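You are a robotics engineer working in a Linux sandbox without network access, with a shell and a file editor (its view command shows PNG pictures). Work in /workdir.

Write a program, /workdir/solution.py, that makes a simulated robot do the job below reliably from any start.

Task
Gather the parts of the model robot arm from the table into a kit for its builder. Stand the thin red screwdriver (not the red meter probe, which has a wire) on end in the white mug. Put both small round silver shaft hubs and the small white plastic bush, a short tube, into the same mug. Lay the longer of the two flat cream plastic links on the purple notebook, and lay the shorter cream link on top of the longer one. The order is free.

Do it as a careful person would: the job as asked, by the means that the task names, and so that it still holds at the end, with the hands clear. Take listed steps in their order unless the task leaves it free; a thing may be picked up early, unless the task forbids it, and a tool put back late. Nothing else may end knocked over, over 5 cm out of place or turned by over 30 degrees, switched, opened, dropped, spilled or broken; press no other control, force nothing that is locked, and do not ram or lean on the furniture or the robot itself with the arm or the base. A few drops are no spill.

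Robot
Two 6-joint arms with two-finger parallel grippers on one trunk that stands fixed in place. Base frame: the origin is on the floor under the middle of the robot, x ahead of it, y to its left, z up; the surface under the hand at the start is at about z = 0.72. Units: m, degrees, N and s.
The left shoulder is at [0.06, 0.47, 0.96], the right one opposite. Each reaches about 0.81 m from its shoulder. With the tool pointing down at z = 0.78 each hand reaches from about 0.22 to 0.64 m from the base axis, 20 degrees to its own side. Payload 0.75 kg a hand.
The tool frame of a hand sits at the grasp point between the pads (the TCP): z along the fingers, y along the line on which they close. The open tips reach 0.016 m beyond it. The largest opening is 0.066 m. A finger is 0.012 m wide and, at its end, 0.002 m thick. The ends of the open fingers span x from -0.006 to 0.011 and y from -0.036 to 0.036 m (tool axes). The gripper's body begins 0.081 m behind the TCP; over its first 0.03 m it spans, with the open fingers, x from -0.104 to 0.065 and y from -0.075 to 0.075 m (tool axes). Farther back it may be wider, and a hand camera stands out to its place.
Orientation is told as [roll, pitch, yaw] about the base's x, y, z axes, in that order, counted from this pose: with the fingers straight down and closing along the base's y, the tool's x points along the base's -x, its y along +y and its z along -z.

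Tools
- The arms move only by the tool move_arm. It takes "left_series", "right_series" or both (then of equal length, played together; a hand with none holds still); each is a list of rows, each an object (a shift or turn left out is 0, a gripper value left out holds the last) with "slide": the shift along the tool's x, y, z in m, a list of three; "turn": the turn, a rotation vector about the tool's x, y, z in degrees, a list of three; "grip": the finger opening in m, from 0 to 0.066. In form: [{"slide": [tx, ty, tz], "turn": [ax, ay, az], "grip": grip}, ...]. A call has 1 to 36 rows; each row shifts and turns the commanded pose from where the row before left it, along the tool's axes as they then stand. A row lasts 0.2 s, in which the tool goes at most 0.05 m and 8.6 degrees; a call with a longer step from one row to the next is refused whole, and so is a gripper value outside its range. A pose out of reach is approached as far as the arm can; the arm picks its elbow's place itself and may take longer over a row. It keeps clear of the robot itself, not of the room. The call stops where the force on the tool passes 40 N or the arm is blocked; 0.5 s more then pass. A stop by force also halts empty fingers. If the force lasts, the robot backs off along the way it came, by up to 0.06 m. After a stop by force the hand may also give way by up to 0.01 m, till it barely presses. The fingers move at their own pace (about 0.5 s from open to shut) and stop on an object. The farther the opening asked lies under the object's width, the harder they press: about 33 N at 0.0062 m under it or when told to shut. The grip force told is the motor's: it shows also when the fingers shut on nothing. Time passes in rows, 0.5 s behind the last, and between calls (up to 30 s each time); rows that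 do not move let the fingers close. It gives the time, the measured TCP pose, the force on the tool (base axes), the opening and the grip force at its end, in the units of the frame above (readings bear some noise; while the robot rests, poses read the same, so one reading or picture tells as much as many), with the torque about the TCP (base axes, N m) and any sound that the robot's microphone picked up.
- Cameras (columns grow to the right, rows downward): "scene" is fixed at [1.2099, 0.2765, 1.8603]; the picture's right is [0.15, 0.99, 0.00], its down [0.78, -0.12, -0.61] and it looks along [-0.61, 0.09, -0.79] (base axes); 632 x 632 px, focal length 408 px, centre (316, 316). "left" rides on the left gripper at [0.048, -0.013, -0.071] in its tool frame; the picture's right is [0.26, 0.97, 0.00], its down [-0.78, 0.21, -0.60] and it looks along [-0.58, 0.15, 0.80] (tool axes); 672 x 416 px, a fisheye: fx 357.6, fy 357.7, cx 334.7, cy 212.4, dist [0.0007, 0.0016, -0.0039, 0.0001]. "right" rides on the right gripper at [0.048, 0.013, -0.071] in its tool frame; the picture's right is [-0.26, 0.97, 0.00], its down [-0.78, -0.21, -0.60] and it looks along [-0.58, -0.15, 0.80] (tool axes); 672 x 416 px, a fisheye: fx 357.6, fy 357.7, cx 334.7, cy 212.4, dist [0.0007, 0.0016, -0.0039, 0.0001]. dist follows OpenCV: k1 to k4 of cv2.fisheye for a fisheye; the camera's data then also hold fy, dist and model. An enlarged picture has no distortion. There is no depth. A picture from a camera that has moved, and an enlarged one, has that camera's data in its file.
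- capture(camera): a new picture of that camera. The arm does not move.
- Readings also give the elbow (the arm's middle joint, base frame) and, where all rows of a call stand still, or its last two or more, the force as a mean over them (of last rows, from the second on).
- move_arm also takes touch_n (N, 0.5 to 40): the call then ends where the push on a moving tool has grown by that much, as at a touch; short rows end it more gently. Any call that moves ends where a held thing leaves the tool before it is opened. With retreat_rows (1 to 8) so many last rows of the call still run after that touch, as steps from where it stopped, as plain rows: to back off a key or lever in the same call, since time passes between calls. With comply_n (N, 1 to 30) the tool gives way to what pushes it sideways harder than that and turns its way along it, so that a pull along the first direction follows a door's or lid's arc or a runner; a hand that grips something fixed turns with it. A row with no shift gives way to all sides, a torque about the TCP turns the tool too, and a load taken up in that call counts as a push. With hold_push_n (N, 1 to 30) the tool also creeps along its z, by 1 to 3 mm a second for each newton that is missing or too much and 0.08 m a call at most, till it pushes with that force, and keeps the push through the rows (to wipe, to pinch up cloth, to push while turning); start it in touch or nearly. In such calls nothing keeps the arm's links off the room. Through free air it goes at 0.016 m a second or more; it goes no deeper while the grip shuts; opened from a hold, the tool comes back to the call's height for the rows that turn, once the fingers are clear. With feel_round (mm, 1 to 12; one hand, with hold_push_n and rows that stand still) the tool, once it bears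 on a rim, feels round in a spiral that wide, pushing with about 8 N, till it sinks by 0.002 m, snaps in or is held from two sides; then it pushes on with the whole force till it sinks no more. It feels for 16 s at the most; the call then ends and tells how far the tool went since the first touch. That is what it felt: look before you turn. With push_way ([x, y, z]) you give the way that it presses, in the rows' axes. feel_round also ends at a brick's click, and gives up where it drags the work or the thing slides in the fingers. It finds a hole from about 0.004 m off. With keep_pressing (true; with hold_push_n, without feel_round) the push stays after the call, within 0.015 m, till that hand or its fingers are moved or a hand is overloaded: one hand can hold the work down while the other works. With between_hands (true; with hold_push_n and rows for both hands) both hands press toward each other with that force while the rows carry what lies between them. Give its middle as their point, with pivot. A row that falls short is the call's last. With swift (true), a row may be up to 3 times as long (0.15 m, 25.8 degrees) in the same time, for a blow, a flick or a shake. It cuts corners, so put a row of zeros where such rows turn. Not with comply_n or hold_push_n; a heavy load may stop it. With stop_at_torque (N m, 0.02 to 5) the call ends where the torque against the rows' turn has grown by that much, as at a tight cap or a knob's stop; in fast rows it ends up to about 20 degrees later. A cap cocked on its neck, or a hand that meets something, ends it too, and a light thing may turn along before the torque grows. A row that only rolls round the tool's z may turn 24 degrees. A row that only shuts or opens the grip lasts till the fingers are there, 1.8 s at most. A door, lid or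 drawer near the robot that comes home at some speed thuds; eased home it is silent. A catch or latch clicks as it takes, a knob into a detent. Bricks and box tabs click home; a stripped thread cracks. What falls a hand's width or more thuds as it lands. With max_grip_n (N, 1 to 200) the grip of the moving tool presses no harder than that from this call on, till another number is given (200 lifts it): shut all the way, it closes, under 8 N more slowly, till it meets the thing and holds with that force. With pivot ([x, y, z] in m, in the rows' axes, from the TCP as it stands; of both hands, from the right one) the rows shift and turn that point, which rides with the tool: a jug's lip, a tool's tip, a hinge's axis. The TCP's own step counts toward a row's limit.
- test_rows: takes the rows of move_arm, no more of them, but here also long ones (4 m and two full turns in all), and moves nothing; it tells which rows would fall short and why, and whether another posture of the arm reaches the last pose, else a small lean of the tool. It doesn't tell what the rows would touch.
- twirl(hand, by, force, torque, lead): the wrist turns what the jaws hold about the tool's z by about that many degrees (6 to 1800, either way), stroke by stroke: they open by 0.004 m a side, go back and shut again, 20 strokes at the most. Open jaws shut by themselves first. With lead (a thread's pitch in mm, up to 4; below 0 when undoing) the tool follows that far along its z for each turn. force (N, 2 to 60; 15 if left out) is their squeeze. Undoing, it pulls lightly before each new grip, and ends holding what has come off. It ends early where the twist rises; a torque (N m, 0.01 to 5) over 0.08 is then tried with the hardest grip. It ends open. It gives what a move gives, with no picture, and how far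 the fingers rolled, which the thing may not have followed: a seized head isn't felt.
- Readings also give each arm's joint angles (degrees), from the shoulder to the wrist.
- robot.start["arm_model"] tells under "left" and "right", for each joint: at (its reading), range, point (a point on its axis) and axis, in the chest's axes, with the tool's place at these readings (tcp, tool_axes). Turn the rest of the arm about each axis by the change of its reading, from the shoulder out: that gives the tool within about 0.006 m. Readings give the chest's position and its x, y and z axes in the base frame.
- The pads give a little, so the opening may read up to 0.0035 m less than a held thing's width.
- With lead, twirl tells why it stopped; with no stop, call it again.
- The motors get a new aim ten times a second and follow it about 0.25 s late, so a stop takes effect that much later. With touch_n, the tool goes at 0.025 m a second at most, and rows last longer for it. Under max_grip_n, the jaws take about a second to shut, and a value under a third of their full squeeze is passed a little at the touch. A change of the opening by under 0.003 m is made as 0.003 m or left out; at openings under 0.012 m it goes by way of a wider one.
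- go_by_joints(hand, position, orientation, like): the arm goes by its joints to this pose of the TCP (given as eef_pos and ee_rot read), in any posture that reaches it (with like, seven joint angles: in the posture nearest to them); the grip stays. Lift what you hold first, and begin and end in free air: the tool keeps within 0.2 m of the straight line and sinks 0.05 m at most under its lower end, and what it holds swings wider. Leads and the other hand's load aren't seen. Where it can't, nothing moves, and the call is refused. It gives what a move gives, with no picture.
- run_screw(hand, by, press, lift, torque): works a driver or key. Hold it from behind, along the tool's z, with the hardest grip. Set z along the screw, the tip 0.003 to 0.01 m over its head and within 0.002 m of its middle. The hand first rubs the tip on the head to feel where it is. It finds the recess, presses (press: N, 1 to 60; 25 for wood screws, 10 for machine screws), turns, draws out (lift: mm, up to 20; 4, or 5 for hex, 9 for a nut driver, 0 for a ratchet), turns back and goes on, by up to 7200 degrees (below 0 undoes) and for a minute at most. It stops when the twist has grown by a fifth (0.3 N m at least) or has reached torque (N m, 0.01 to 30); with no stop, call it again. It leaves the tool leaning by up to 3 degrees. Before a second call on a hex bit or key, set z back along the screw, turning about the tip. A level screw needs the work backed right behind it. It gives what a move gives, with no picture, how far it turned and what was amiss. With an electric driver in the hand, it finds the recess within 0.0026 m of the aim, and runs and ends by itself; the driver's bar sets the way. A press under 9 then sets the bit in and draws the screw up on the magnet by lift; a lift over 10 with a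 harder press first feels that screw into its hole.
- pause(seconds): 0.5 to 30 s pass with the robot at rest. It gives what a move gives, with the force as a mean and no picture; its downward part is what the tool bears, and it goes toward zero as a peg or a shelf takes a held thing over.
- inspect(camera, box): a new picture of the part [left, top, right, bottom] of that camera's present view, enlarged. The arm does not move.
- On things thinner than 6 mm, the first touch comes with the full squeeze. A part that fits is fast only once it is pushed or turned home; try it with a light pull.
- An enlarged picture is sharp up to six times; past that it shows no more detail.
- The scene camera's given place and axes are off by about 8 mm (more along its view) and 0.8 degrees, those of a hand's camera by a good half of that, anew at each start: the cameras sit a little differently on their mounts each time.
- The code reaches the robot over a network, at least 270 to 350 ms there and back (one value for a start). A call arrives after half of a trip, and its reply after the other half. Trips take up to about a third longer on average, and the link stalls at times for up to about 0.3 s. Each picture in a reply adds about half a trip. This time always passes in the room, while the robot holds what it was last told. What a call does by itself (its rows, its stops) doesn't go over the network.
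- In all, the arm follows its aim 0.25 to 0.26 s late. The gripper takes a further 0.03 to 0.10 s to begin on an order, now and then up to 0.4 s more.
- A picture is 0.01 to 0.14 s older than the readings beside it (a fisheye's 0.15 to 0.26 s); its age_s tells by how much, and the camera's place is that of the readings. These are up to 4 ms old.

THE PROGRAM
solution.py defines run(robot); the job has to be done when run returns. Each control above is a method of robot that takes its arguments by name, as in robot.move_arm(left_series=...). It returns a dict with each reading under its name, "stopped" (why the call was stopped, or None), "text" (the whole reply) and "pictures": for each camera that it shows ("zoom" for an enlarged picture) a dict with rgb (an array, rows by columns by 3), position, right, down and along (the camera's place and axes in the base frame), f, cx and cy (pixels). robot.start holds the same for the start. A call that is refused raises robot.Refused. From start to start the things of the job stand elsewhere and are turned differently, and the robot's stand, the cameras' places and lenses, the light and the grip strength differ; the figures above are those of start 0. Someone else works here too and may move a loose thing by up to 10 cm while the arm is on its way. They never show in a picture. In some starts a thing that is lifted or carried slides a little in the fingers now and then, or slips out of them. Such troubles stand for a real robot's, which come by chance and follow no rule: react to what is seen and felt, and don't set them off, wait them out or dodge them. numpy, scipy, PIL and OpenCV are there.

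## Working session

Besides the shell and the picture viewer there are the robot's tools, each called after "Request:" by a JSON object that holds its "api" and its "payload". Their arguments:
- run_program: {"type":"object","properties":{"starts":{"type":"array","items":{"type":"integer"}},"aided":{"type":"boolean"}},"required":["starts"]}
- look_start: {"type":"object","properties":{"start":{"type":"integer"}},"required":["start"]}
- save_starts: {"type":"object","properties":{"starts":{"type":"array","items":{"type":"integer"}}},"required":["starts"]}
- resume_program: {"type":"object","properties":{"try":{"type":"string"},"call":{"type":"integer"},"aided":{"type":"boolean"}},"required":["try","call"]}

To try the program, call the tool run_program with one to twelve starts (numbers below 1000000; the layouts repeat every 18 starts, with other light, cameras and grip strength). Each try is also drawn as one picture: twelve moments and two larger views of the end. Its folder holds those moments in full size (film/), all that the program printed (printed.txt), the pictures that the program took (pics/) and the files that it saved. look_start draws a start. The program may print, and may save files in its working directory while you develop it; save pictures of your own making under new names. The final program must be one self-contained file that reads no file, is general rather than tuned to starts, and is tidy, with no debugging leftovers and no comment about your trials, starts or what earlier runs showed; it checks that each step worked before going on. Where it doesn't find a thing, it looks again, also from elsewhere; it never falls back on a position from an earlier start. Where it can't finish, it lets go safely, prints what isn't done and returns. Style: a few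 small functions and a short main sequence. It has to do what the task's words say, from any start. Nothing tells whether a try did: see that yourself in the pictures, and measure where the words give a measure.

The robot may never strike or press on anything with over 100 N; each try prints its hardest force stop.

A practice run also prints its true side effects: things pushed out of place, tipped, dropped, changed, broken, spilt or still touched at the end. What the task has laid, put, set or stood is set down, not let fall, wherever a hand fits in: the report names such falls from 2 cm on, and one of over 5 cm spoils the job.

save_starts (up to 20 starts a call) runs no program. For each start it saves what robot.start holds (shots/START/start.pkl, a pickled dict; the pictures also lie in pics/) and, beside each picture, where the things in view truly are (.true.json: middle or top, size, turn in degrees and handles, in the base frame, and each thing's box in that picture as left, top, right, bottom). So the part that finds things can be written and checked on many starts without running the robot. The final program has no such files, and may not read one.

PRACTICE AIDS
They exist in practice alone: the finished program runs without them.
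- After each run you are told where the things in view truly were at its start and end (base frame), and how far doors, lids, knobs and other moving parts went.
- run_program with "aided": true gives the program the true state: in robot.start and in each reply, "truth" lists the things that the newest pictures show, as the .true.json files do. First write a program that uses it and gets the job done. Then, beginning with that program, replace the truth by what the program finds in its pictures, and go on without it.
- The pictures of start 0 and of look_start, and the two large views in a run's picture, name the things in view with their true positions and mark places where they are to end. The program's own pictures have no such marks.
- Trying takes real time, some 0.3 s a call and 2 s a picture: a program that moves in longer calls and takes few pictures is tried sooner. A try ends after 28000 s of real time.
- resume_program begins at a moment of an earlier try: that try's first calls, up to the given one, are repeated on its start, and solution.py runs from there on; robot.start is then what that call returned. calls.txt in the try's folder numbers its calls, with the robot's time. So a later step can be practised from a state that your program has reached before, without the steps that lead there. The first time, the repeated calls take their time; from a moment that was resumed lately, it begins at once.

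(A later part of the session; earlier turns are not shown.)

```bash
cd /workdir && wc -l dev/p*.py && cat dev/p0_head.py dev/p1_shapes.py dev/p2_vision.py
```

```text
   30 dev/p0_head.py
   84 dev/p1_shapes.py
  208 dev/p2_vision.py
  260 dev/p3_hand.py
  133 dev/p4_plan.py
  362 dev/p5_job.py
   16 dev/pics.py
 1093 total
"""Gathers the parts of a model robot arm into a kit, with two arms and their hand cameras."""
import itertools
from collections import Counter, namedtuple

import cv2
import numpy as np
from scipy.optimize import least_squares
from scipy.spatial.transform import Rotation

TABLE = 0.72
UP = np.array([0.0, 0.0, 1.0])


def turn(yaw, pitch=0.0):
    (c, cp), (s, sp) = np.cos(np.radians([yaw, pitch])), np.sin(np.radians([yaw, pitch]))
    return np.array([[c * cp, -s, c * sp], [s * cp, c, s * sp], [-sp, 0, cp]])


def wrap(angle):
    return (angle + 180) % 360 - 180


def unit(v):
    return v / (np.linalg.norm(v, axis=-1, keepdims=True) + 1e-12)


def apart(a, b):
    """Level distance between points."""
    return np.linalg.norm(np.asarray(a)[..., :2] - np.asarray(b)[..., :2], axis=-1)


# ---- What the things look like: convex parts, in mm from the middle of each thing's foot ----

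def disc(x, radius, *heights):
    angles = np.linspace(0, 2 * np.pi, 32, endpoint=False)
    return np.array([(x + radius * np.cos(a), radius * np.sin(a), z) for z in heights for a in angles]) / 1000


def rod(height, *sections):
    """A round bar along x, from (x, radius) pairs."""
    return np.vstack([disc(height, radius, x)[:, ::-1] for x, radius in sections])


def block(xs, ys, zs):
    return np.array(list(itertools.product(xs, ys, zs))) / 1000


def link_parts(length, flipped=False):
    boss, end = 22 - length / 2, length / 2 - 13
    if flipped:
        return [(np.vstack([disc(boss, 22, 7, 17), disc(end, 13, 0, 10)]), 'pale'), (disc(boss, 2.8, 17), 'hole'), (disc(end, 2.8, 10), 'hole')]
    return [(np.vstack([disc(boss, 22, 0, 10), disc(end, 13, 0, 10)]), 'pale'),
            (disc(boss, 16, 17), None), (disc(boss, 2.8, 17), 'hole'), (disc(end, 2.8, 10), 'hole')]


def tipped(angle, *parts):
    """The parts of a thing that has fallen over by this angle."""
    body = parts[0][0] @ turn(0, angle).T
    return [(points @ turn(0, angle).T - [body[:, 0].mean(), 0, body[:, 2].min()], colour) for points, colour in parts]


Shape = namedtuple('Shape', 'parts level grain yaws corner')
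SHAPES = {
    'hub': Shape([(disc(0, 9.7, 7), 'pale'), (disc(0, 2.8, 12), 'hole')], 0.007, 0.001, [0], 0.01),
    'bush': Shape([(rod(10, (-13.1, 10.1), (-12.6, 10.6), (12.6, 10.6), (13.1, 10.1)), 'pale')], 0.010, 0.001, range(0, 180, 12), 0),
    'mug': Shape([(np.vstack([disc(0, 39.7, 94), disc(0, 38, 3)]), 'pale'), (disc(0, 36.2, 94), 'hole')], 0.094, 0.0015, [0], 0.04),
    'notebook': Shape([(block((-75, 75), (-105, 105), (4, 15)), 'purple')], 0.013, 0.003, range(0, 180, 5), 0),
    'long link': Shape(link_parts(145), 0.010, 0.002, range(0, 360, 5), 0.02),
    'short link': Shape(link_parts(110), 0.010, 0.002, range(0, 360, 5), 0.02),
    'screwdriver': Shape([(rod(6, (-72.5, 4.3), (-68, 6.2), (-5, 6.2), (2, 3)), 'red'),
                          (rod(6, (2, 1.9), (64.5, 1.9)), 'yellow')], 0.006, 0.0015, range(0, 360, 4), 0),
    'hub, on edge': Shape(tipped(90, (disc(0, 9.2, 0, 8), 'pale'), (disc(0, 4, 8, 12), None)), 0.010, 0.001, range(0, 360, 15), 0),
    'hub, aslant': Shape(tipped(140, (disc(0, 9.5, 0, 8), 'pale'), (disc(0, 2.8, 0), 'hole')), 0.010, 0.001, range(0, 360, 20), 0.01),
    'long link, flipped': Shape(link_parts(145, True), 0.014, 0.002, range(0, 360, 5), 0.02),
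    'short link, flipped': Shape(link_parts(110, True), 0.014, 0.002, range(0, 360, 5), 0.02),
    'bush, on end': Shape([(disc(0, 10.5, 26), 'pale'), (disc(0, 8, 26), 'hole')], 0.026, 0.001, [0], 0.01),
}
SMALL, LINKS = ('hub', 'bush'), ('long link', 'short link')
SIZES = {kind: abs(np.vstack([points for points, _ in shape.parts])).max(0) for kind, shape in SHAPES.items()}


class Thing(namedtuple('Thing', 'kind at axes score', defaults=[0.0])):
    @property
    def name(self):
        return self.kind.split(',')[0]

    @property
    def fallen(self):
        return self.kind != self.name

    @property
    def yaw(self):
        return np.degrees(np.arctan2(self.axes[1, 0], self.axes[0, 0]))

    @property
    def pitch(self):
        return -np.degrees(np.arcsin(self.axes[2, 0]))

    def place(self, points):
        return self.at + np.asarray(points) @ self.axes.T

    def parts(self):
        return [(self.place(points), colour) for points, colour in SHAPES[self.kind].parts]

    def distance(self, points):
        """How far points are from the upright block, with round corners, that the thing fills."""
        corner, local = SHAPES[self.kind].corner, (points - self.at) @ turn(self.yaw)
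        beside = abs(local[..., :2]) - SIZES[self.kind][:2] + corner
        beside = np.linalg.norm(np.maximum(beside, 0), axis=-1) + np.minimum(beside.max(-1), 0) - corner
        return np.maximum(beside, local[..., 2] - SIZES[self.kind][2])

    def covers(self, point, margin=0.0):
        return self.distance(np.r_[point[:2], self.at[2] - 1]) < margin


# ---- Finding things in a picture ----

LYING = np.array([0.01, 0.01, 0.01, 0.02, 0.02, 0.2])
LEANING = np.array([0.01, 0.01, 0.01, 0.02, 0.07, 0.2])
GRIPPED = np.array([0.01, 0.002, 0.001, 0.02, 0.02, 0.04])


class View:
    """An enlarged picture with the camera's true place and the part that the hand hides."""

    def __init__(self, picture, origin, axes, in_the_way):
        self.rgb = picture['rgb'].astype(np.float32)
        self.f, self.centre = picture['f'], np.array([picture['cx'], picture['cy']])
        self.origin, self.axes = origin, axes
        self.clear = np.ones(self.rgb.shape[:2], np.float32)
        self.hide(in_the_way, int(self.f / 50))

    def hide(self, parts, margin):
        hidden = np.zeros(self.clear.shape, np.uint8)
        for points in parts:
            cv2.fillConvexPoly(hidden, cv2.convexHull(self.project(points).astype(np.int32)), 1)
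        self.clear *= 1 - cv2.dilate(hidden, np.ones((3, 3)), iterations=margin)

    def project(self, points):
        v = (points - self.origin) @ self.axes
        return self.f * v[..., :2] / np.maximum(v[..., 2:], 0.005) + self.centre

    def ray(self, pixel):
        return self.axes @ np.r_[(pixel - self.centre) / self.f, 1]

    def sample(self, pixels, blur):
        """Brightness, redness and blueness (logarithmic) at a grid of pixels, and which of them are in view."""
        pixels = pixels.astype(np.float32)
        smooth = cv2.GaussianBlur(self.rgb, (0, 0), max(blur, 0.6))
        r, g, b = cv2.split(np.log(cv2.remap(smooth, pixels, None, cv2.INTER_LINEAR, borderMode=cv2.BORDER_REPLICATE) + 8))
        return np.dstack([g / 2, r - g, b - g]), cv2.remap(self.clear, pixels, None, cv2.INTER_LINEAR) > 0.99

    def plan(self, middle, radius, grain):
        """The level square round a point as if seen from straight above."""
        steps = np.arange(-radius, radius, grain)
        grid = middle + np.dstack([*np.meshgrid(steps, steps), np.zeros((len(steps),) * 2)])
        return (grid, *self.sample(self.project(grid), 0.5 * grain * self.f / np.linalg.norm(middle - self.origin)))


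def has_colour(tones, colour):
    red, blue = tones[..., 1], tones[..., 2]
    return {'pale': (red < 0.2) & (abs(blue) < 0.4), 'purple': (red > 0.05) & (blue > 0.28), 'red': (red > 0.5) & (red + blue > 0.48),
            'yellow': (red < 0.33) & (blue + red / 2 < -0.25), 'wood': (red > 0.2) & (red < 0.7) & (abs(blue + 0.2) < 0.22)}[colour]


def outline(points, project, count):
    """Evenly spaced points on the rim of a convex part as it is projected, and the rim's direction there."""
    flat = project(points)
    hull = cv2.convexHull(flat.astype(np.float32), returnPoints=False)[:, 0]
    hull = np.r_[hull, hull[0]]
    run = np.r_[0, np.cumsum(apart(flat[hull[1:]], flat[hull[:-1]]))]
    at = lambda s: np.stack([np.interp(s * run[-1] / count, run, c) for c in points[hull].T], axis=1)
    spots = np.arange(count) + 0.5
    return at(spots), unit(at(spots + 0.3) - at(spots - 0.3))


def rim(thing, project):
    """The outlines of all parts, with more points on the longer ones, and which points are of a hole."""
    lines = []
    for (own, _), (points, colour) in zip(SHAPES[thing.kind].parts, thing.parts()):
        count = int(10 + 350 * np.ptp(own, axis=0).max())
        lines.append((*outline(points, project, count), [colour == 'hole'] * count))
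    return [np.concatenate(column) for column in zip(*lines)]


def candidates(view, kind, middle, radius):
    """Places and turns at which the edges and colours of a level thing match best."""
    shape = SHAPES[kind]
    half = int(np.hypot(*SIZES[kind][:2]) / shape.grain) + 3
    grid, tones, seen = view.plan(middle + shape.level * UP, radius + half * shape.grain, shape.grain)
    slope = (cv2.Sobel(tones, -1, 1, 0) + 1j * cv2.Sobel(tones, -1, 0, 1)) / 8
    edges = seen * (slope ** 2).sum(2) / ((abs(slope) ** 2).sum(2) + 0.03 ** 2)
    colours = {c: seen * (has_colour(tones, c) - 0.5) for _, c in shape.parts if c not in (None, 'hole')}
    if not all((layer > 0).any() for layer in colours.values()):
        return []
    layers = np.dstack([edges.real, edges.imag, *colours.values()]).astype(np.float32)
    cell = lambda points: np.round((points - middle)[:, :2] / shape.grain).astype(np.int32) + half
    scores = []
    for yaw in shape.yaws:
        thing = Thing(kind, middle, turn(yaw))
        mask = np.zeros((2 * half + 1, 2 * half + 1, layers.shape[2]), np.float32)
        points, along, _ = rim(thing, lambda p: p[:, :2])
        double = (along[:, 0] + 1j * along[:, 1]) ** 2 / -len(points)
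        np.add.at(mask[..., :2], tuple(cell(points).T[::-1]), np.c_[double.real, double.imag])
        for points, colour in thing.parts():
            if colour in colours:
                inside = cv2.fillConvexPoly(np.zeros(mask.shape[:2]), cv2.convexHull(cell(points)), 1)
                around = cv2.dilate(inside, np.ones((7, 7))) - inside
                mask[..., 2 + list(colours).index(colour)] = (inside / inside.sum() - 0.5 * around / around.sum()) / len(colours)
        scores.append(cv2.matchTemplate(layers, mask, cv2.TM_CCORR))
    best, turns = np.max(scores, axis=0), np.argmax(scores, axis=0)
    peaks = np.argwhere((best == cv2.dilate(best, np.ones((half, half)))) & (best > 0.55))
    peaks = sorted(map(tuple, peaks), key=lambda peak: -best[peak])[:5]
    return [Thing(kind, grid[i + half, j + half] - shape.level * UP, turn(shape.yaws[turns[i, j]]), best[i, j]) for i, j in peaks]


def edge_search(view, thing, reach):
    """For each point of the thing's outline, the nearest strong edge across it, up to reach (m) away."""
    points, along, hole = rim(thing, view.project)
    pixels = view.project(points)
    across = unit(view.project(points + 0.001 * along) - pixels)[:, ::-1] * [1, -1]
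    span = max(reach * view.f / np.linalg.norm(points.mean(0) - view.origin), 3)
    steps = np.linspace(-span, span, 25)
    tones, seen = view.sample(pixels[:, None] + steps[:, None] * across[:, None], span / 12)
    outward = tones[:, 4:] - tones[:, :-4]
    contrast = np.where(hole[:, None], outward[..., 0], np.linalg.norm(outward, axis=2))
    best = (contrast * (1 - 0.5 * (steps[2:-2] / span) ** 2)).argmax(1)
    found = (contrast.max(1) > 0.025) & (best > 0) & (best < 20)
    return points, across, pixels + steps[best + 2, None] * across, found, seen.all(1)


def refine(view, thing, slack=None):
    """Shifts and turns the thing till its outline lies on the picture's edges; slack is how far it may (m, rad)."""
    if slack is None:
        slack = LEANING if thing.name in LINKS else LYING
    pivot, change = SHAPES[thing.kind].level * UP, np.zeros(6)
    scale = np.linalg.norm(thing.place(pivot) - view.origin) / view.f
    fitted = thing

    def moved(x):
        shift, spin = np.split(x * slack, 2)
        axes = thing.axes @ Rotation.from_rotvec(spin).as_matrix()
        return thing._replace(at=thing.at + thing.axes @ (pivot + shift) - axes @ pivot, axes=axes)

    for reach in SHAPES[thing.kind].grain * np.array([3, 2, 1.2, 0.8]):
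        points, across, edge, found, seen = edge_search(view, fitted, reach)
        local, use = (points - fitted.at) @ fitted.axes, found & seen
        gaps = lambda x: ((view.project(moved(x).place(local)) - edge) * across).sum(1) * scale
        change = least_squares(lambda x: np.r_[gaps(x)[use] / (reach / 4), x], change, loss='soft_l1', max_nfev=6).x
        fitted = moved(change)
    on_edge = use & (abs(gaps(change)) < max(0.45 * reach, 1.2 * scale))
    return fitted, on_edge.sum() / max(seen.sum(), 1), seen.mean()


def colour_match(view, thing):
    """The least share of a part that has its colour, and the greatest share of a part's surroundings that looks the same."""
    inside, around = [1.0], [0.0]
    for points, colour in thing.parts():
        if colour not in (None, 'hole'):
            edge, along = outline(points, view.project, 32)
            within = [edge + k * (edge.mean(0) - edge) for k in (0.2, 0.35, 0.5)]
            beyond = [edge + k * unit(np.cross(along, edge - view.origin)) for k in (0.002, 0.004)]
            tones, seen = view.sample(view.project(np.array(within + beyond)), 0.6)
            match = has_colour(tones, colour)
            match[3:] &= abs(tones[3:, :, 0] - np.median(tones[:3, :, 0])) < 0.14
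            for rows, shares in ((slice(3), inside), (slice(3, 5), around)):
                shares += [match[rows][seen[rows]].mean()] if seen[rows].any() else []
    return min(inside), max(around)


def bears(lower, upper):
    """Whether the one thing may lie on the other."""
    stacked = (lower.name, upper.name) == LINKS and upper.at[2] > TABLE + 0.022
    return stacked or lower.name == 'notebook' != upper.name


def recognise(view, kinds, middle, radius):
    """The things of these kinds within radius of middle, best first; of two at one place only the better stays."""
    fits, things = [], []
    for kind in kinds:
        for guess in candidates(view, kind, middle, radius):
            thing, edges, seen = refine(view, guess)
            inside, around = colour_match(view, thing)
            ideal, fewest_edges, distrust = (0.9, 0.7, 0.8) if thing.fallen else (1.4, 0.55, 0.5)
            score = (edges + min(guess.score / max(seen, 0.5) / ideal, 1)) / 2 * inside * (1 - distrust * around)
            likely = -0.04 < thing.at[2] - TABLE < (0.027 if thing.name == 'long link' else 0.05)
            if seen > {'notebook': 0.45, 'mug': 0.6, 'screwdriver': 0.6}.get(kind, 0.78) and edges > fewest_edges and score > 0.68 and likely:
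                fits.append(thing._replace(score=score * min(seen + 0.2, 0.8 if thing.fallen else 1)))
    for thing in sorted(fits, key=lambda t: -t.score):
        rivals = [t for t in things if not (bears(t, thing) or bears(thing, t))]
        if not any(t.covers(thing.at) or thing.covers(t.at) for t in rivals):
            things.append(thing)
    return things


def confirm(view, thing):
    """The thing as it is seen where it is expected; itself where the picture tells nothing; None if it has gone."""
    fits = [refine(view, guess) for guess in [thing] + candidates(view, thing.kind, thing.at, 0.02)[:1]]
    if max(edges for _, edges, _ in fits) < 0.8:
        fits += [refine(view, thing._replace(at=thing.at + 0.01 * turn(yaw)[:, 0])) for yaw in range(0, 360, 60)]
    fit, edges, seen = max(fits, key=lambda f: f[1] - 5 * apart(f[0].at, thing.at))
    DBG('confirm', thing.kind, 'e%.2f s%.2f' % (edges, seen), np.round(colour_match(view, fit), 2), np.round((fit.at - thing.at) * 1e3, 1))
    colour = colour_match(view, fit)[0]
    if (edges > 0.65 and seen > 0.4 and colour > 0.75 or edges > 0.8 and seen > 0.12 and colour > 0.5) and abs(fit.at[2] - thing.at[2]) < 0.018:
        return fit._replace(score=edges)
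    inside, around = colour_match(view, thing)
    return thing if inside > 0.85 and (around < 0.2 or thing.kind != 'notebook') else None


def find_held(view, held):
    """Where a thing lies in the fingers, as it may have slid or swivelled between the pads."""
    at, axes = view.tool
    best = 0.6, held
    for swivel, slide in itertools.product((0, -8, 8, -16, 16, -25, 25), (0, -0.007, 0.007, -0.014, 0.014, -0.021, 0.021)):
        spin, unlikely = turn(0, swivel), abs(swivel) / 150 + abs(slide) * 2
        if best[0] < min(1 - unlikely, 0.85):
            guess = Thing(held.kind, at + axes @ (PAD + spin @ (held.place([slide, 0, 0]) - PAD)), axes @ spin @ held.axes)
            fit, edges, seen = refine(view, guess, GRIPPED)
            if edges - unlikely > best[0] and seen > 0.2:
                best = edges - unlikely, in_hand(fit, at, axes)
    DBG('held', held.kind, 'e%.2f' % best[0], np.round((best[1].at - held.at) @ held.axes * 1e3, 1), np.round(Rotation.from_matrix(held.axes.T @ best[1].axes).as_rotvec(degrees=True), 1))
    return best[1]
```

```bash
cd /workdir && cat dev/p3_hand.py dev/p4_plan.py
```

```text
# ---- The arms ----

class Pose(namedtuple('Pose', 'at yaw pitch')):
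    """A place of the grasp point; with a pitch above 0 the fingers point to the camera's side."""

    @property
    def axes(self):
        return turn(self.yaw, self.pitch) * [-1, 1, -1]

    @staticmethod
    def of(at, axes):
        yaw = np.degrees(np.arctan2(-axes[0, 1], axes[1, 1]))
        fingers = axes[:, 2] @ turn(yaw)
        return Pose(at, yaw, np.degrees(np.arctan2(-fingers[0], -fingers[2])))

    def shifted(self, by):
        return self._replace(at=self.at + by)

    def raised(self, height):
        return self.shifted(max(height - self.at[2], 0) * UP)

    def backed(self, height):
        """The pose so much higher on the way in, which slants a little with the fingers."""
        return self.shifted(height * (UP - 0.3 * self.axes[:, 2] * [1, 1, 0]))


Frame = namedtuple('Frame', 'at axes')
Posture = namedtuple('Posture', 'directions points fold margin yaw')


class Slipped(Exception):
    """The held thing has left the fingers."""


def displaced(at, axes, by):
    return at + by[:3], Rotation.from_rotvec(by[3:]).as_matrix() @ axes


def finger_parts(gap):
    sections = [(0, 2, -3, 8), (22, 12, -10, 14), (49, 25, -19, 23), (66, 28, -26, 29)]
    finger = np.array([(x, 500 * gap + y, 16 - back) for back, thick, *xs in sections for x in xs for y in (0, thick)])
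    return [finger / 1000, finger / 1000 * [1, -1, 1]]


class Hand:
    """An arm and its camera. Each joint's reading is off by an angle, which it learns from what it sees."""
    UPPER, FORE, WRIST = 0.3058, 0.3001, 0.1997

    def __init__(self, robot, name, side):
        self.robot, self.name, self.side = robot, name, side
        self.shoulder = np.array([0.06, 0.47 * side, 0.96])
        self.reading, self.lens = robot.start, robot.start['pictures'][name]
        self.offsets, self.eye_error = np.zeros(6), np.zeros(3)
        self.sightings, self.held = [], None
        self.start_afresh()
        at, axes = self.as_read()
        self.eye = (self.lens['position'] - at) @ axes
        self.optics = axes.T @ np.transpose([self.lens[k] for k in ('right', 'down', 'along')])

    def read(self, what):
        return self.reading[f'{self.name}_{what}']

    def posture(self, at, axes):
        """The joints' axes, a point on each, the elbow's fold, the degrees left to a limit, and the unwound yaw.

        An arm that is too straight counts as a limit: its joints' friction then reads as a large force.
        """
        wrist = at - self.WRIST * axes[:, 2]
        span, out = np.linalg.norm(wrist - self.shoulder), unit((wrist - self.shoulder) * [1, 1, 0])
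        half = np.arccos(min((self.UPPER ** 2 + span ** 2 - self.FORE ** 2) / (2 * self.UPPER * span), 1))
        rise = np.arcsin((wrist - self.shoulder)[2] / span) + half
        elbow = self.shoulder + self.UPPER * (np.cos(rise) * out + np.sin(rise) * UP)
        fore, level = unit(wrist - elbow), np.array([-out[1], out[0], 0])
        hinge = unit(np.cross(fore, axes[:, 2]))
        rise, half, bend, roll, bearing = np.degrees([
            rise, half, np.arccos(fore @ axes[:, 2]), np.arctan2(-hinge @ axes[:, 0], hinge @ axes[:, 1]), np.arctan2(out[1], out[0])])
        return Posture(np.array([UP, level, level, fore, hinge, axes[:, 2]]), np.array([self.shoulder] * 2 + [elbow] + [wrist] * 3),
                       half, min(rise - 12, half - 20, 70 - half, bend - 20, 118 - bend, 165 - abs(roll)), bearing + roll)

    def leverage(self, at, axes):
        """How the grasp point shifts and turns with each joint."""
        directions, points = self.posture(at, axes)[:2]
        return np.c_[np.cross(directions, at - points), directions]

    def margin(self, pose):
        return self.posture(pose.at, pose.axes).margin

    def corrected(self, at, axes):
        return displaced(at, axes, self.offsets @ self.leverage(at, axes))

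    def as_read(self):
        return np.array(self.read('eef_pos')), Rotation.from_euler('xyz', self.read('ee_rot'), degrees=True).as_matrix() * [-1, 1, -1]

    def measured(self):
        return self.corrected(*self.as_read())

    def drawn_in(self, pose):
        """The pose, nearer to the shoulder if the arm would be too straight there."""
        reach = pose.at - self.WRIST * pose.axes[:, 2] - self.shoulder
        return pose.shifted(min(np.sqrt(0.56 ** 2 - reach[2] ** 2) - apart(reach, UP), 0) * unit(reach * [1, 1, 0]))

    def route(self, start, goal, pace=0.035):
        """Close steps between two poses; the wrist goes straight, so that all of them are within reach."""
        start, goal = self.unwound(start), self.unwound(goal)
        first, last = (np.r_[p.at - self.WRIST * p.axes[:, 2], p.pitch * turn(p.yaw)[:, 1], p.yaw] for p in (start, goal))
        folding = self.posture(start.at, start.axes).fold - self.posture(goal.at, goal.axes).fold
        count = int(max(np.linalg.norm((last - first)[:3]) / pace, np.linalg.norm((last - first)[3:]) / 7.5, abs(folding) / 2.5)) + 1
        steps = []
        for way in np.linspace(first, last, count + 1)[1:]:
            axes = Rotation.from_rotvec(way[3:6], degrees=True).as_matrix() @ Pose(0, way[6], 0).axes
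            steps.append(Frame(way[:3] + self.WRIST * axes[:, 2], axes))
        return steps

    def rows_to(self, pose):
        near = displaced(pose.at, pose.axes, -self.offsets @ self.leverage(pose.at, pose.axes))
        at, axes = displaced(pose.at, pose.axes, -self.offsets @ self.leverage(*near) - self.lag)
        was_at, was_axes = self.command
        spin = Rotation.from_matrix(was_axes.T @ axes).as_rotvec()
        count = int(max(np.linalg.norm(at - was_at) / 0.049, np.degrees(np.linalg.norm(spin)) / 8.4)) + 1
        self.command = at, axes
        return [{'slide': Rotation.from_rotvec(-spin * k / count).apply((at - was_at) @ was_axes / count).tolist(),
                 'turn': np.degrees(spin / count).tolist()} for k in range(count)]

    def play(self, rows):
        self.reading = self.robot.move_arm(**{f'{self.name}_series': rows})
        return not self.reading['stopped']

    def move(self, *poses, pace=0.035):
        """Goes through the poses; False if it was stopped or fell short, and then the aim is where the hand is."""
        steps = [step for start, goal in zip((self.aim, *poses), poses) for step in self.route(start, goal, pace)]
        rows, self.aim = [row for step in steps for row in self.rows_to(step)], self.unwound(poses[-1])
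        arrived = all(self.play(rows[i:i + 36]) for i in range(0, len(rows), 36)) and np.linalg.norm(self.miss()[:3]) < 0.04
        if not arrived:
            DBG('STOP', self.name, str(self.reading['stopped'])[:70], np.round(self.miss() * 1e3, 1), self.read('joint angles'))
            self.start_afresh()
        if self.held and (self.read('finger_gap') if arrived else self.grip(0)) < 0.003:
            raise Slipped
        return arrived

    def start_afresh(self):
        self.command, self.lag = self.as_read(), np.zeros(6)
        self.aim = self.unwound(Pose.of(*self.measured()))

    def unwound(self, pose):
        """The same pose with the yaw that the wrist can reach without passing its stop."""
        yaw = self.posture(pose.at, pose.axes).yaw
        return pose._replace(yaw=yaw + wrap(pose.yaw - yaw))

    def miss(self):
        at, axes = self.measured()
        return np.r_[at - self.aim.at, Rotation.from_matrix(axes @ self.aim.axes.T).as_rotvec()]

    def sink(self, pose):
        """Comes down slowly to a pose, and takes what friction holds the hand off it into account from then on."""
        arrived = self.move(pose, pace=0.008)
        if arrived:
            self.lag = self.lag + self.miss()
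        return arrived

    def lower(self, pose):
        """Sinks to a pose in short stages, until something holds it up; returns how far above the pose it is."""
        for height in np.arange(0.015, self.aim.at[2] - pose.at[2] - 0.008, 0.02)[::-1]:
            lag = self.lag
            if not self.sink(pose.backed(height)) or self.miss()[2] > 0.007:
                self.lag = lag
                break
            DBG('  stage', round(height, 3), np.round(self.miss() * 1e3, 1), self.read('wrist_force'))
        else:
            self.move(pose, pace=0.005)
        return self.measured()[0][2] - pose.at[2]

    def grip(self, opening):
        if not self.play([{'grip': opening}, {}]):
            DBG('STOP grip', str(self.reading['stopped'])[:200])
            self.start_afresh()
        return self.read('finger_gap')

    def viewpoint(self, point, distance, lean, yaw):
        """A pose, turned near to yaw, from which the point is seen past the fingers along a line that leans so much."""
        aside = self.held is not None and 'link' in self.held.kind
        sight = unit(np.array([-0.2, 0.5 * self.side, 0.85] if aside else [-0.36 if self.held is None else -0.25, 0.1 * self.side, 0.92]))
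        poses = []
        for change, pitch in itertools.product(range(-180, 180, 15), range(-20, 31, 5)):
            axes = Pose(point, yaw + change, pitch).axes
            pose = Pose(point - axes @ (distance * sight + self.eye), yaw + change, pitch)
            poses.append((apart(axes @ sight, lean) + abs(change) / 900, pose))
        return next((pose for _, pose in sorted(poses, key=lambda p: p[0]) if pose.at[0] > 0.24 and self.margin(pose) > 1), None)

    def picture(self, point, half):
        """An enlarged picture of the square of so many pixels round a point."""
        at, axes = self.measured()
        sight = unit(((point - at) @ axes - self.eye - self.eye_error) @ self.optics)
        middle = self.lens['f'] * np.arccos(sight[2]) * unit(sight[:2]) + [self.lens['cx'], self.lens['cy']]
        middle = np.clip(middle, half, np.array(self.lens['rgb'].shape[1::-1]) - half)
        return self.enlarged([int(v) for v in (*(middle - half), *(middle + half))])

    def enlarged(self, box):
        reply = self.robot.inspect(camera=self.name, box=box)
        RECORD(self, reply)
        return reply['pictures']['zoom']

    def view(self, picture, hide_held=True):
        axes = np.transpose([picture[k] for k in ('right', 'down', 'along')]) @ self.optics.T
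        as_read = picture['position'] - axes @ self.eye, axes
        at, axes = self.corrected(*as_read)
        parts = finger_parts(self.read('finger_gap')) + [p for p, _ in (self.held.parts() if self.held and hide_held else [])]
        view = View(picture, at + axes @ (self.eye + self.eye_error), axes @ self.optics, [at + p @ axes.T for p in parts])
        view.tool, view.as_read = (at, axes), as_read
        return view

    def note(self, view, thing, label):
        """Keeps a sighting of a thing that stands on the table; all those with one label may be of one place."""
        level = SHAPES[thing.kind].level
        (at, axes), (read_at, read_axes) = view.tool, view.as_read
        eye, sight = (view.origin - at) @ axes, (thing.at + level * thing.axes[:, 2] - view.origin) @ axes
        self.sightings.append((label, read_at, read_axes @ eye, read_axes @ sight, TABLE + level, self.leverage(read_at, read_axes)))

    def learn(self):
        """The joint offsets with which things keep their places and sizes from one view to the next."""
        labels, at, eye, sight, height, leverage = map(np.array, zip(*self.sightings))
        first, second = np.nonzero(np.triu(labels[:, None] == labels, 1))
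        far = np.linalg.norm(sight, axis=1)

        def places(offsets):
            error = offsets @ leverage
            spin = Rotation.from_rotvec(error[:, 3:])
            origin, ray = at + error[:, :3] + spin.apply(eye), spin.apply(sight)
            stretch = (height - origin[:, 2]) / ray[:, 2]
            return (origin + stretch[:, None] * ray)[:, :2], stretch - 1, error[:, :3].mean(0)

        def misfit(offsets):
            spots, stretch, shift = places(offsets)
            return np.r_[(weights[:, None] * (spots[first] - spots[second])).ravel(), stretch * size_weights, shift / 0.005,
                         offsets / np.radians([1.5, 0.7, 0.7, 3.5, 1.5, 3])]

        for doubt in (0.02, 0.01, 0.005, 0.003):
            spots, stretch, _ = places(self.offsets)
            weights = 1 / (1 + (apart(spots[first], spots[second]) / doubt) ** 2) / (0.002 + 0.003 * (far[first] + far[second]))
            size_weights = 1 / (1 + (stretch / (10 * doubt)) ** 2) / 0.015
            self.offsets = least_squares(misfit, self.offsets, max_nfev=8).x

    def find_fingertips(self, pictures):
        """Works out how the camera sits from the open fingers, which stay dark in all of the pictures."""
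        view = self.view(pictures[0])
        at, axes = view.tool
        light = np.max([cv2.medianBlur(p['rgb'].max(2), 5) for p in pictures], axis=0)
        corners = np.array([(0.008, s * self.read('finger_gap') / 2, 0.016) for s in (1, -1)])
        rows, cols = np.indices(light.shape)
        found = []
        for corner, (u, v) in zip(corners, view.project(at + corners @ axes.T)):
            near = np.hypot(cols - u, rows - v) < 0.13 * view.f
            dark = near & (light < np.percentile(light[near], [3, 75]).mean())
            dark = cv2.morphologyEx(dark.astype(np.uint8), cv2.MORPH_OPEN, np.ones((3, 3)))
            _, labels, stats, _ = cv2.connectedComponentsWithStats(dark)
            spots = np.argwhere(labels == 1 + stats[1:, 4].argmax())[:, ::-1]
            found.append(spots[(spots @ [-0.6 * np.sign(corner[1]), -1]).argmax()])
        fit = least_squares(lambda e: np.r_[(view.project(at + (corners - e) @ axes.T) - found).ravel(), e / 0.005], np.zeros(3))
        self.eye_error = self.eye_error + fit.x


# ---- Choosing grasps ----

Grip = namedtuple('Grip', 'along turns tips width opening')
GRIPS = {
    'hub': Grip([0], range(0, 360, 30), 0.003, 0.02, 0.04),
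    'bush': Grip([0], [0, 180], 0.006, 0.021, 0.04),
    'long link': Grip([-0.012, -0.027, 0.003], [0, 180], 0.002, 0.038, 0.06),
    'short link': Grip([-0.009, -0.024, 0.006], [0, 180], 0.002, 0.038, 0.06),
    'screwdriver': Grip([-0.03, -0.055], [0, 180], 0.0015, 0.012, 0.034),
    'hub, on edge': Grip([0], range(0, 360, 90), 0.003, 0.015, 0.04),
    'hub, aslant': Grip([0], range(0, 360, 30), 0.002, 0.016, 0.04),
    'bush, on end': Grip([0], range(0, 360, 30), 0.008, 0.021, 0.04),
}
GRIPS.update({f'{name}, flipped': GRIPS[name] for name in LINKS})
Placing = namedtuple('Placing', 'cost pose over')
PAD = np.array([0.002, 0, 0.011])
BODY = np.vstack([block((-20, 20), range(-75, 76, 30), [-81]), block((-60, -105), (-45, 0, 45), [-96]), block([-115], (-45, 0, 45), [-118]),
                  block([54], (-30, 0, 30), [-68]), block([65], (-30, 0, 30), (-79, -110))])
ROBOT_FRONT, ROBOT_TOP = 0.19, 0.86
YAWS = range(0, 360, 15)


def in_hand(thing, at, axes):
    """The thing in the tool's frame."""
    return thing._replace(at=(thing.at - at) @ axes, axes=axes.T @ thing.axes)


def pose_for(held, at, axes):
    """Where the tool has to be for the held thing to be at this place."""
    pose = Pose.of(at, axes @ held.axes.T)
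    return pose.shifted(-pose.axes @ held.at)


def holds(kind):
    """The ways to hold a thing that lies flat, each with a cost for being slanted or off its middle."""
    grip = GRIPS[kind]
    for along, yaw, pitch in itertools.product(grip.along, grip.turns, range(-40, 41, 10)):
        axes = Pose(0, yaw, pitch).axes
        lowest = (np.vstack(finger_parts(0)) @ axes[2]).min()
        at = np.r_[[along, 0] - axes[:2] @ PAD, grip.tips - lowest]
        yield ((pitch - 5) / (30 if pitch > 0 else 22)) ** 2 + (along != grip.along[0]), in_hand(Thing(kind, np.zeros(3), np.eye(3)), at, axes)


def clearance(pose, points, things):
    """The least room between these points of the hand and the things or the robot."""
    points = pose.at + points @ pose.axes.T
    room = [np.maximum(points[:, 0] - ROBOT_FRONT - 0.015, points[:, 2] - ROBOT_TOP)]
    for thing in things:
        if apart(thing.at, pose.at) < 0.35:
            room.append(thing.distance(points))
            if thing.kind == 'mug':
                room.append(np.maximum(np.maximum(apart(points, thing.at) - 0.077, points[:, 2] - TABLE - 0.085), 0.004))
    return np.min(room)


def strain(hand, pose, over, opening, things):
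    """A cost that grows as a pose nears other things, or as it or the pose over it nears the arm's limits."""
    margin = min(hand.margin(pose), hand.margin(over))
    if margin < -3:
        return np.inf
    room = clearance(pose, np.vstack([BODY, *finger_parts(opening)]), things)
    return (max(3 - margin, 0) / 2) ** 2 + (max(0.012 - room, 0) / 0.005) ** 2


def best_placing(hand, held, placings, things):
    opening = GRIPS[held.kind].width + 0.01
    options = [Placing(cost + strain(hand, pose, over, opening, things) + abs(wrap(pose.yaw - hand.aim.yaw)) / 500, pose, over)
               for cost, pose, over in placings(held)]
    return min(options, key=lambda option: option.cost, default=Placing(np.inf, None, None))


def picking(hand, held, thing, things):
    pose = pose_for(held, thing.at, thing.axes)
    return strain(hand, pose, pose.backed(0.05), GRIPS[thing.kind].opening, things)


def plan_direct(hand, thing, ways, placings, things, beside_goal):
    """The cost and the hold with which this hand best takes the thing to its goal."""
    best = np.inf, None
    for cost, held in sorted(((c + picking(hand, h, thing, things), h) for c, h in ways), key=lambda o: o[0]):
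        if cost < best[0]:
            best = min(best, (cost + best_placing(hand, held, placings, beside_goal).cost, held), key=lambda o: o[0])
    return best


def plan_relay(giver, taker, thing, ways, spots, placings, things, beside_goal):
    """The cost, the hold and the spot at which one hand best lays the thing down for the other."""
    gives = [(cost + picking(giver, held, thing, things), held) for cost, held in ways]
    takes = [(cost + best_placing(taker, held, placings, beside_goal).cost, held) for cost, held in ways]
    gives, takes = (sorted((o for o in options if o[0] < np.inf), key=lambda o: o[0])[:14] for options in (gives, takes))
    best = np.inf, None, None
    for spot in spots if gives and takes else []:
        onward = min(cost + picking(taker, held, spot, things) for cost, held in takes) + spot.score
        if onward + gives[0][0] < best[0]:
            best = min([best] + [(onward + cost + picking(giver, held, spot, things), held, spot) for cost, held in gives], key=lambda o: o[0])
    return best


def from_above(cost, pose, height, aside=0.0):
    return Placing(cost, pose, pose.backed(height).shifted(aside * pose.axes[:, 1]))


def lying(at, yaws, aside=0.0):
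    """Placings that lay the held thing flat; yaws are (cost, yaw) pairs, and at gives the place for a yaw."""
    return lambda held: [from_above(cost, pose_for(held, at(yaw), turn(yaw)), 0.04, aside) for cost, yaw in yaws]


def into_mug(mug):
    """The fingers as deep in the mug as they fit."""
    return lambda held: [from_above(0, Pose(mug.at + turn(yaw) @ [PAD[0], 0, 0.075], yaw, 0), 0.06) for yaw in range(0, 360, 30)]


def upright_in(mug):
    """The screwdriver's tip on the mug's bottom and its handle leaning close to the rim."""
    def placings(held):
        if (held.axes.T @ -held.at)[0] > -0.045:
            return []
        ways = [(mug.at + turn(yaw) @ [-0.016, 0, 0.005], turn(yaw, 83.5)) for yaw in YAWS]
        poses = [pose_for(held, tip - axes @ [0.0725, 0, 0.006], axes) for tip, axes in ways]
        return [from_above((pose.pitch / 45) ** 4, pose, 0.12) for pose in poses if abs(pose.pitch) < 58]
    return placings


def on_notebook(notebook):
    at = notebook.at + SIZES['notebook'][2] * UP
    return lying(lambda yaw: at, [(0.3 * np.cos(np.radians(yaw)) ** 2, notebook.yaw + yaw) for yaw in YAWS])


def on_link(link):
    """The short link balanced on the long one's boss, along it if possible; it comes from the side, so as not to hide it."""
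    boss = link.place([-0.046, 0, 0.017])
    return lying(lambda yaw: boss + turn(yaw) @ [0.009, 0, 0], [(abs(wrap(yaw)) / 40, link.yaw + yaw) for yaw in YAWS], 0.055)
```

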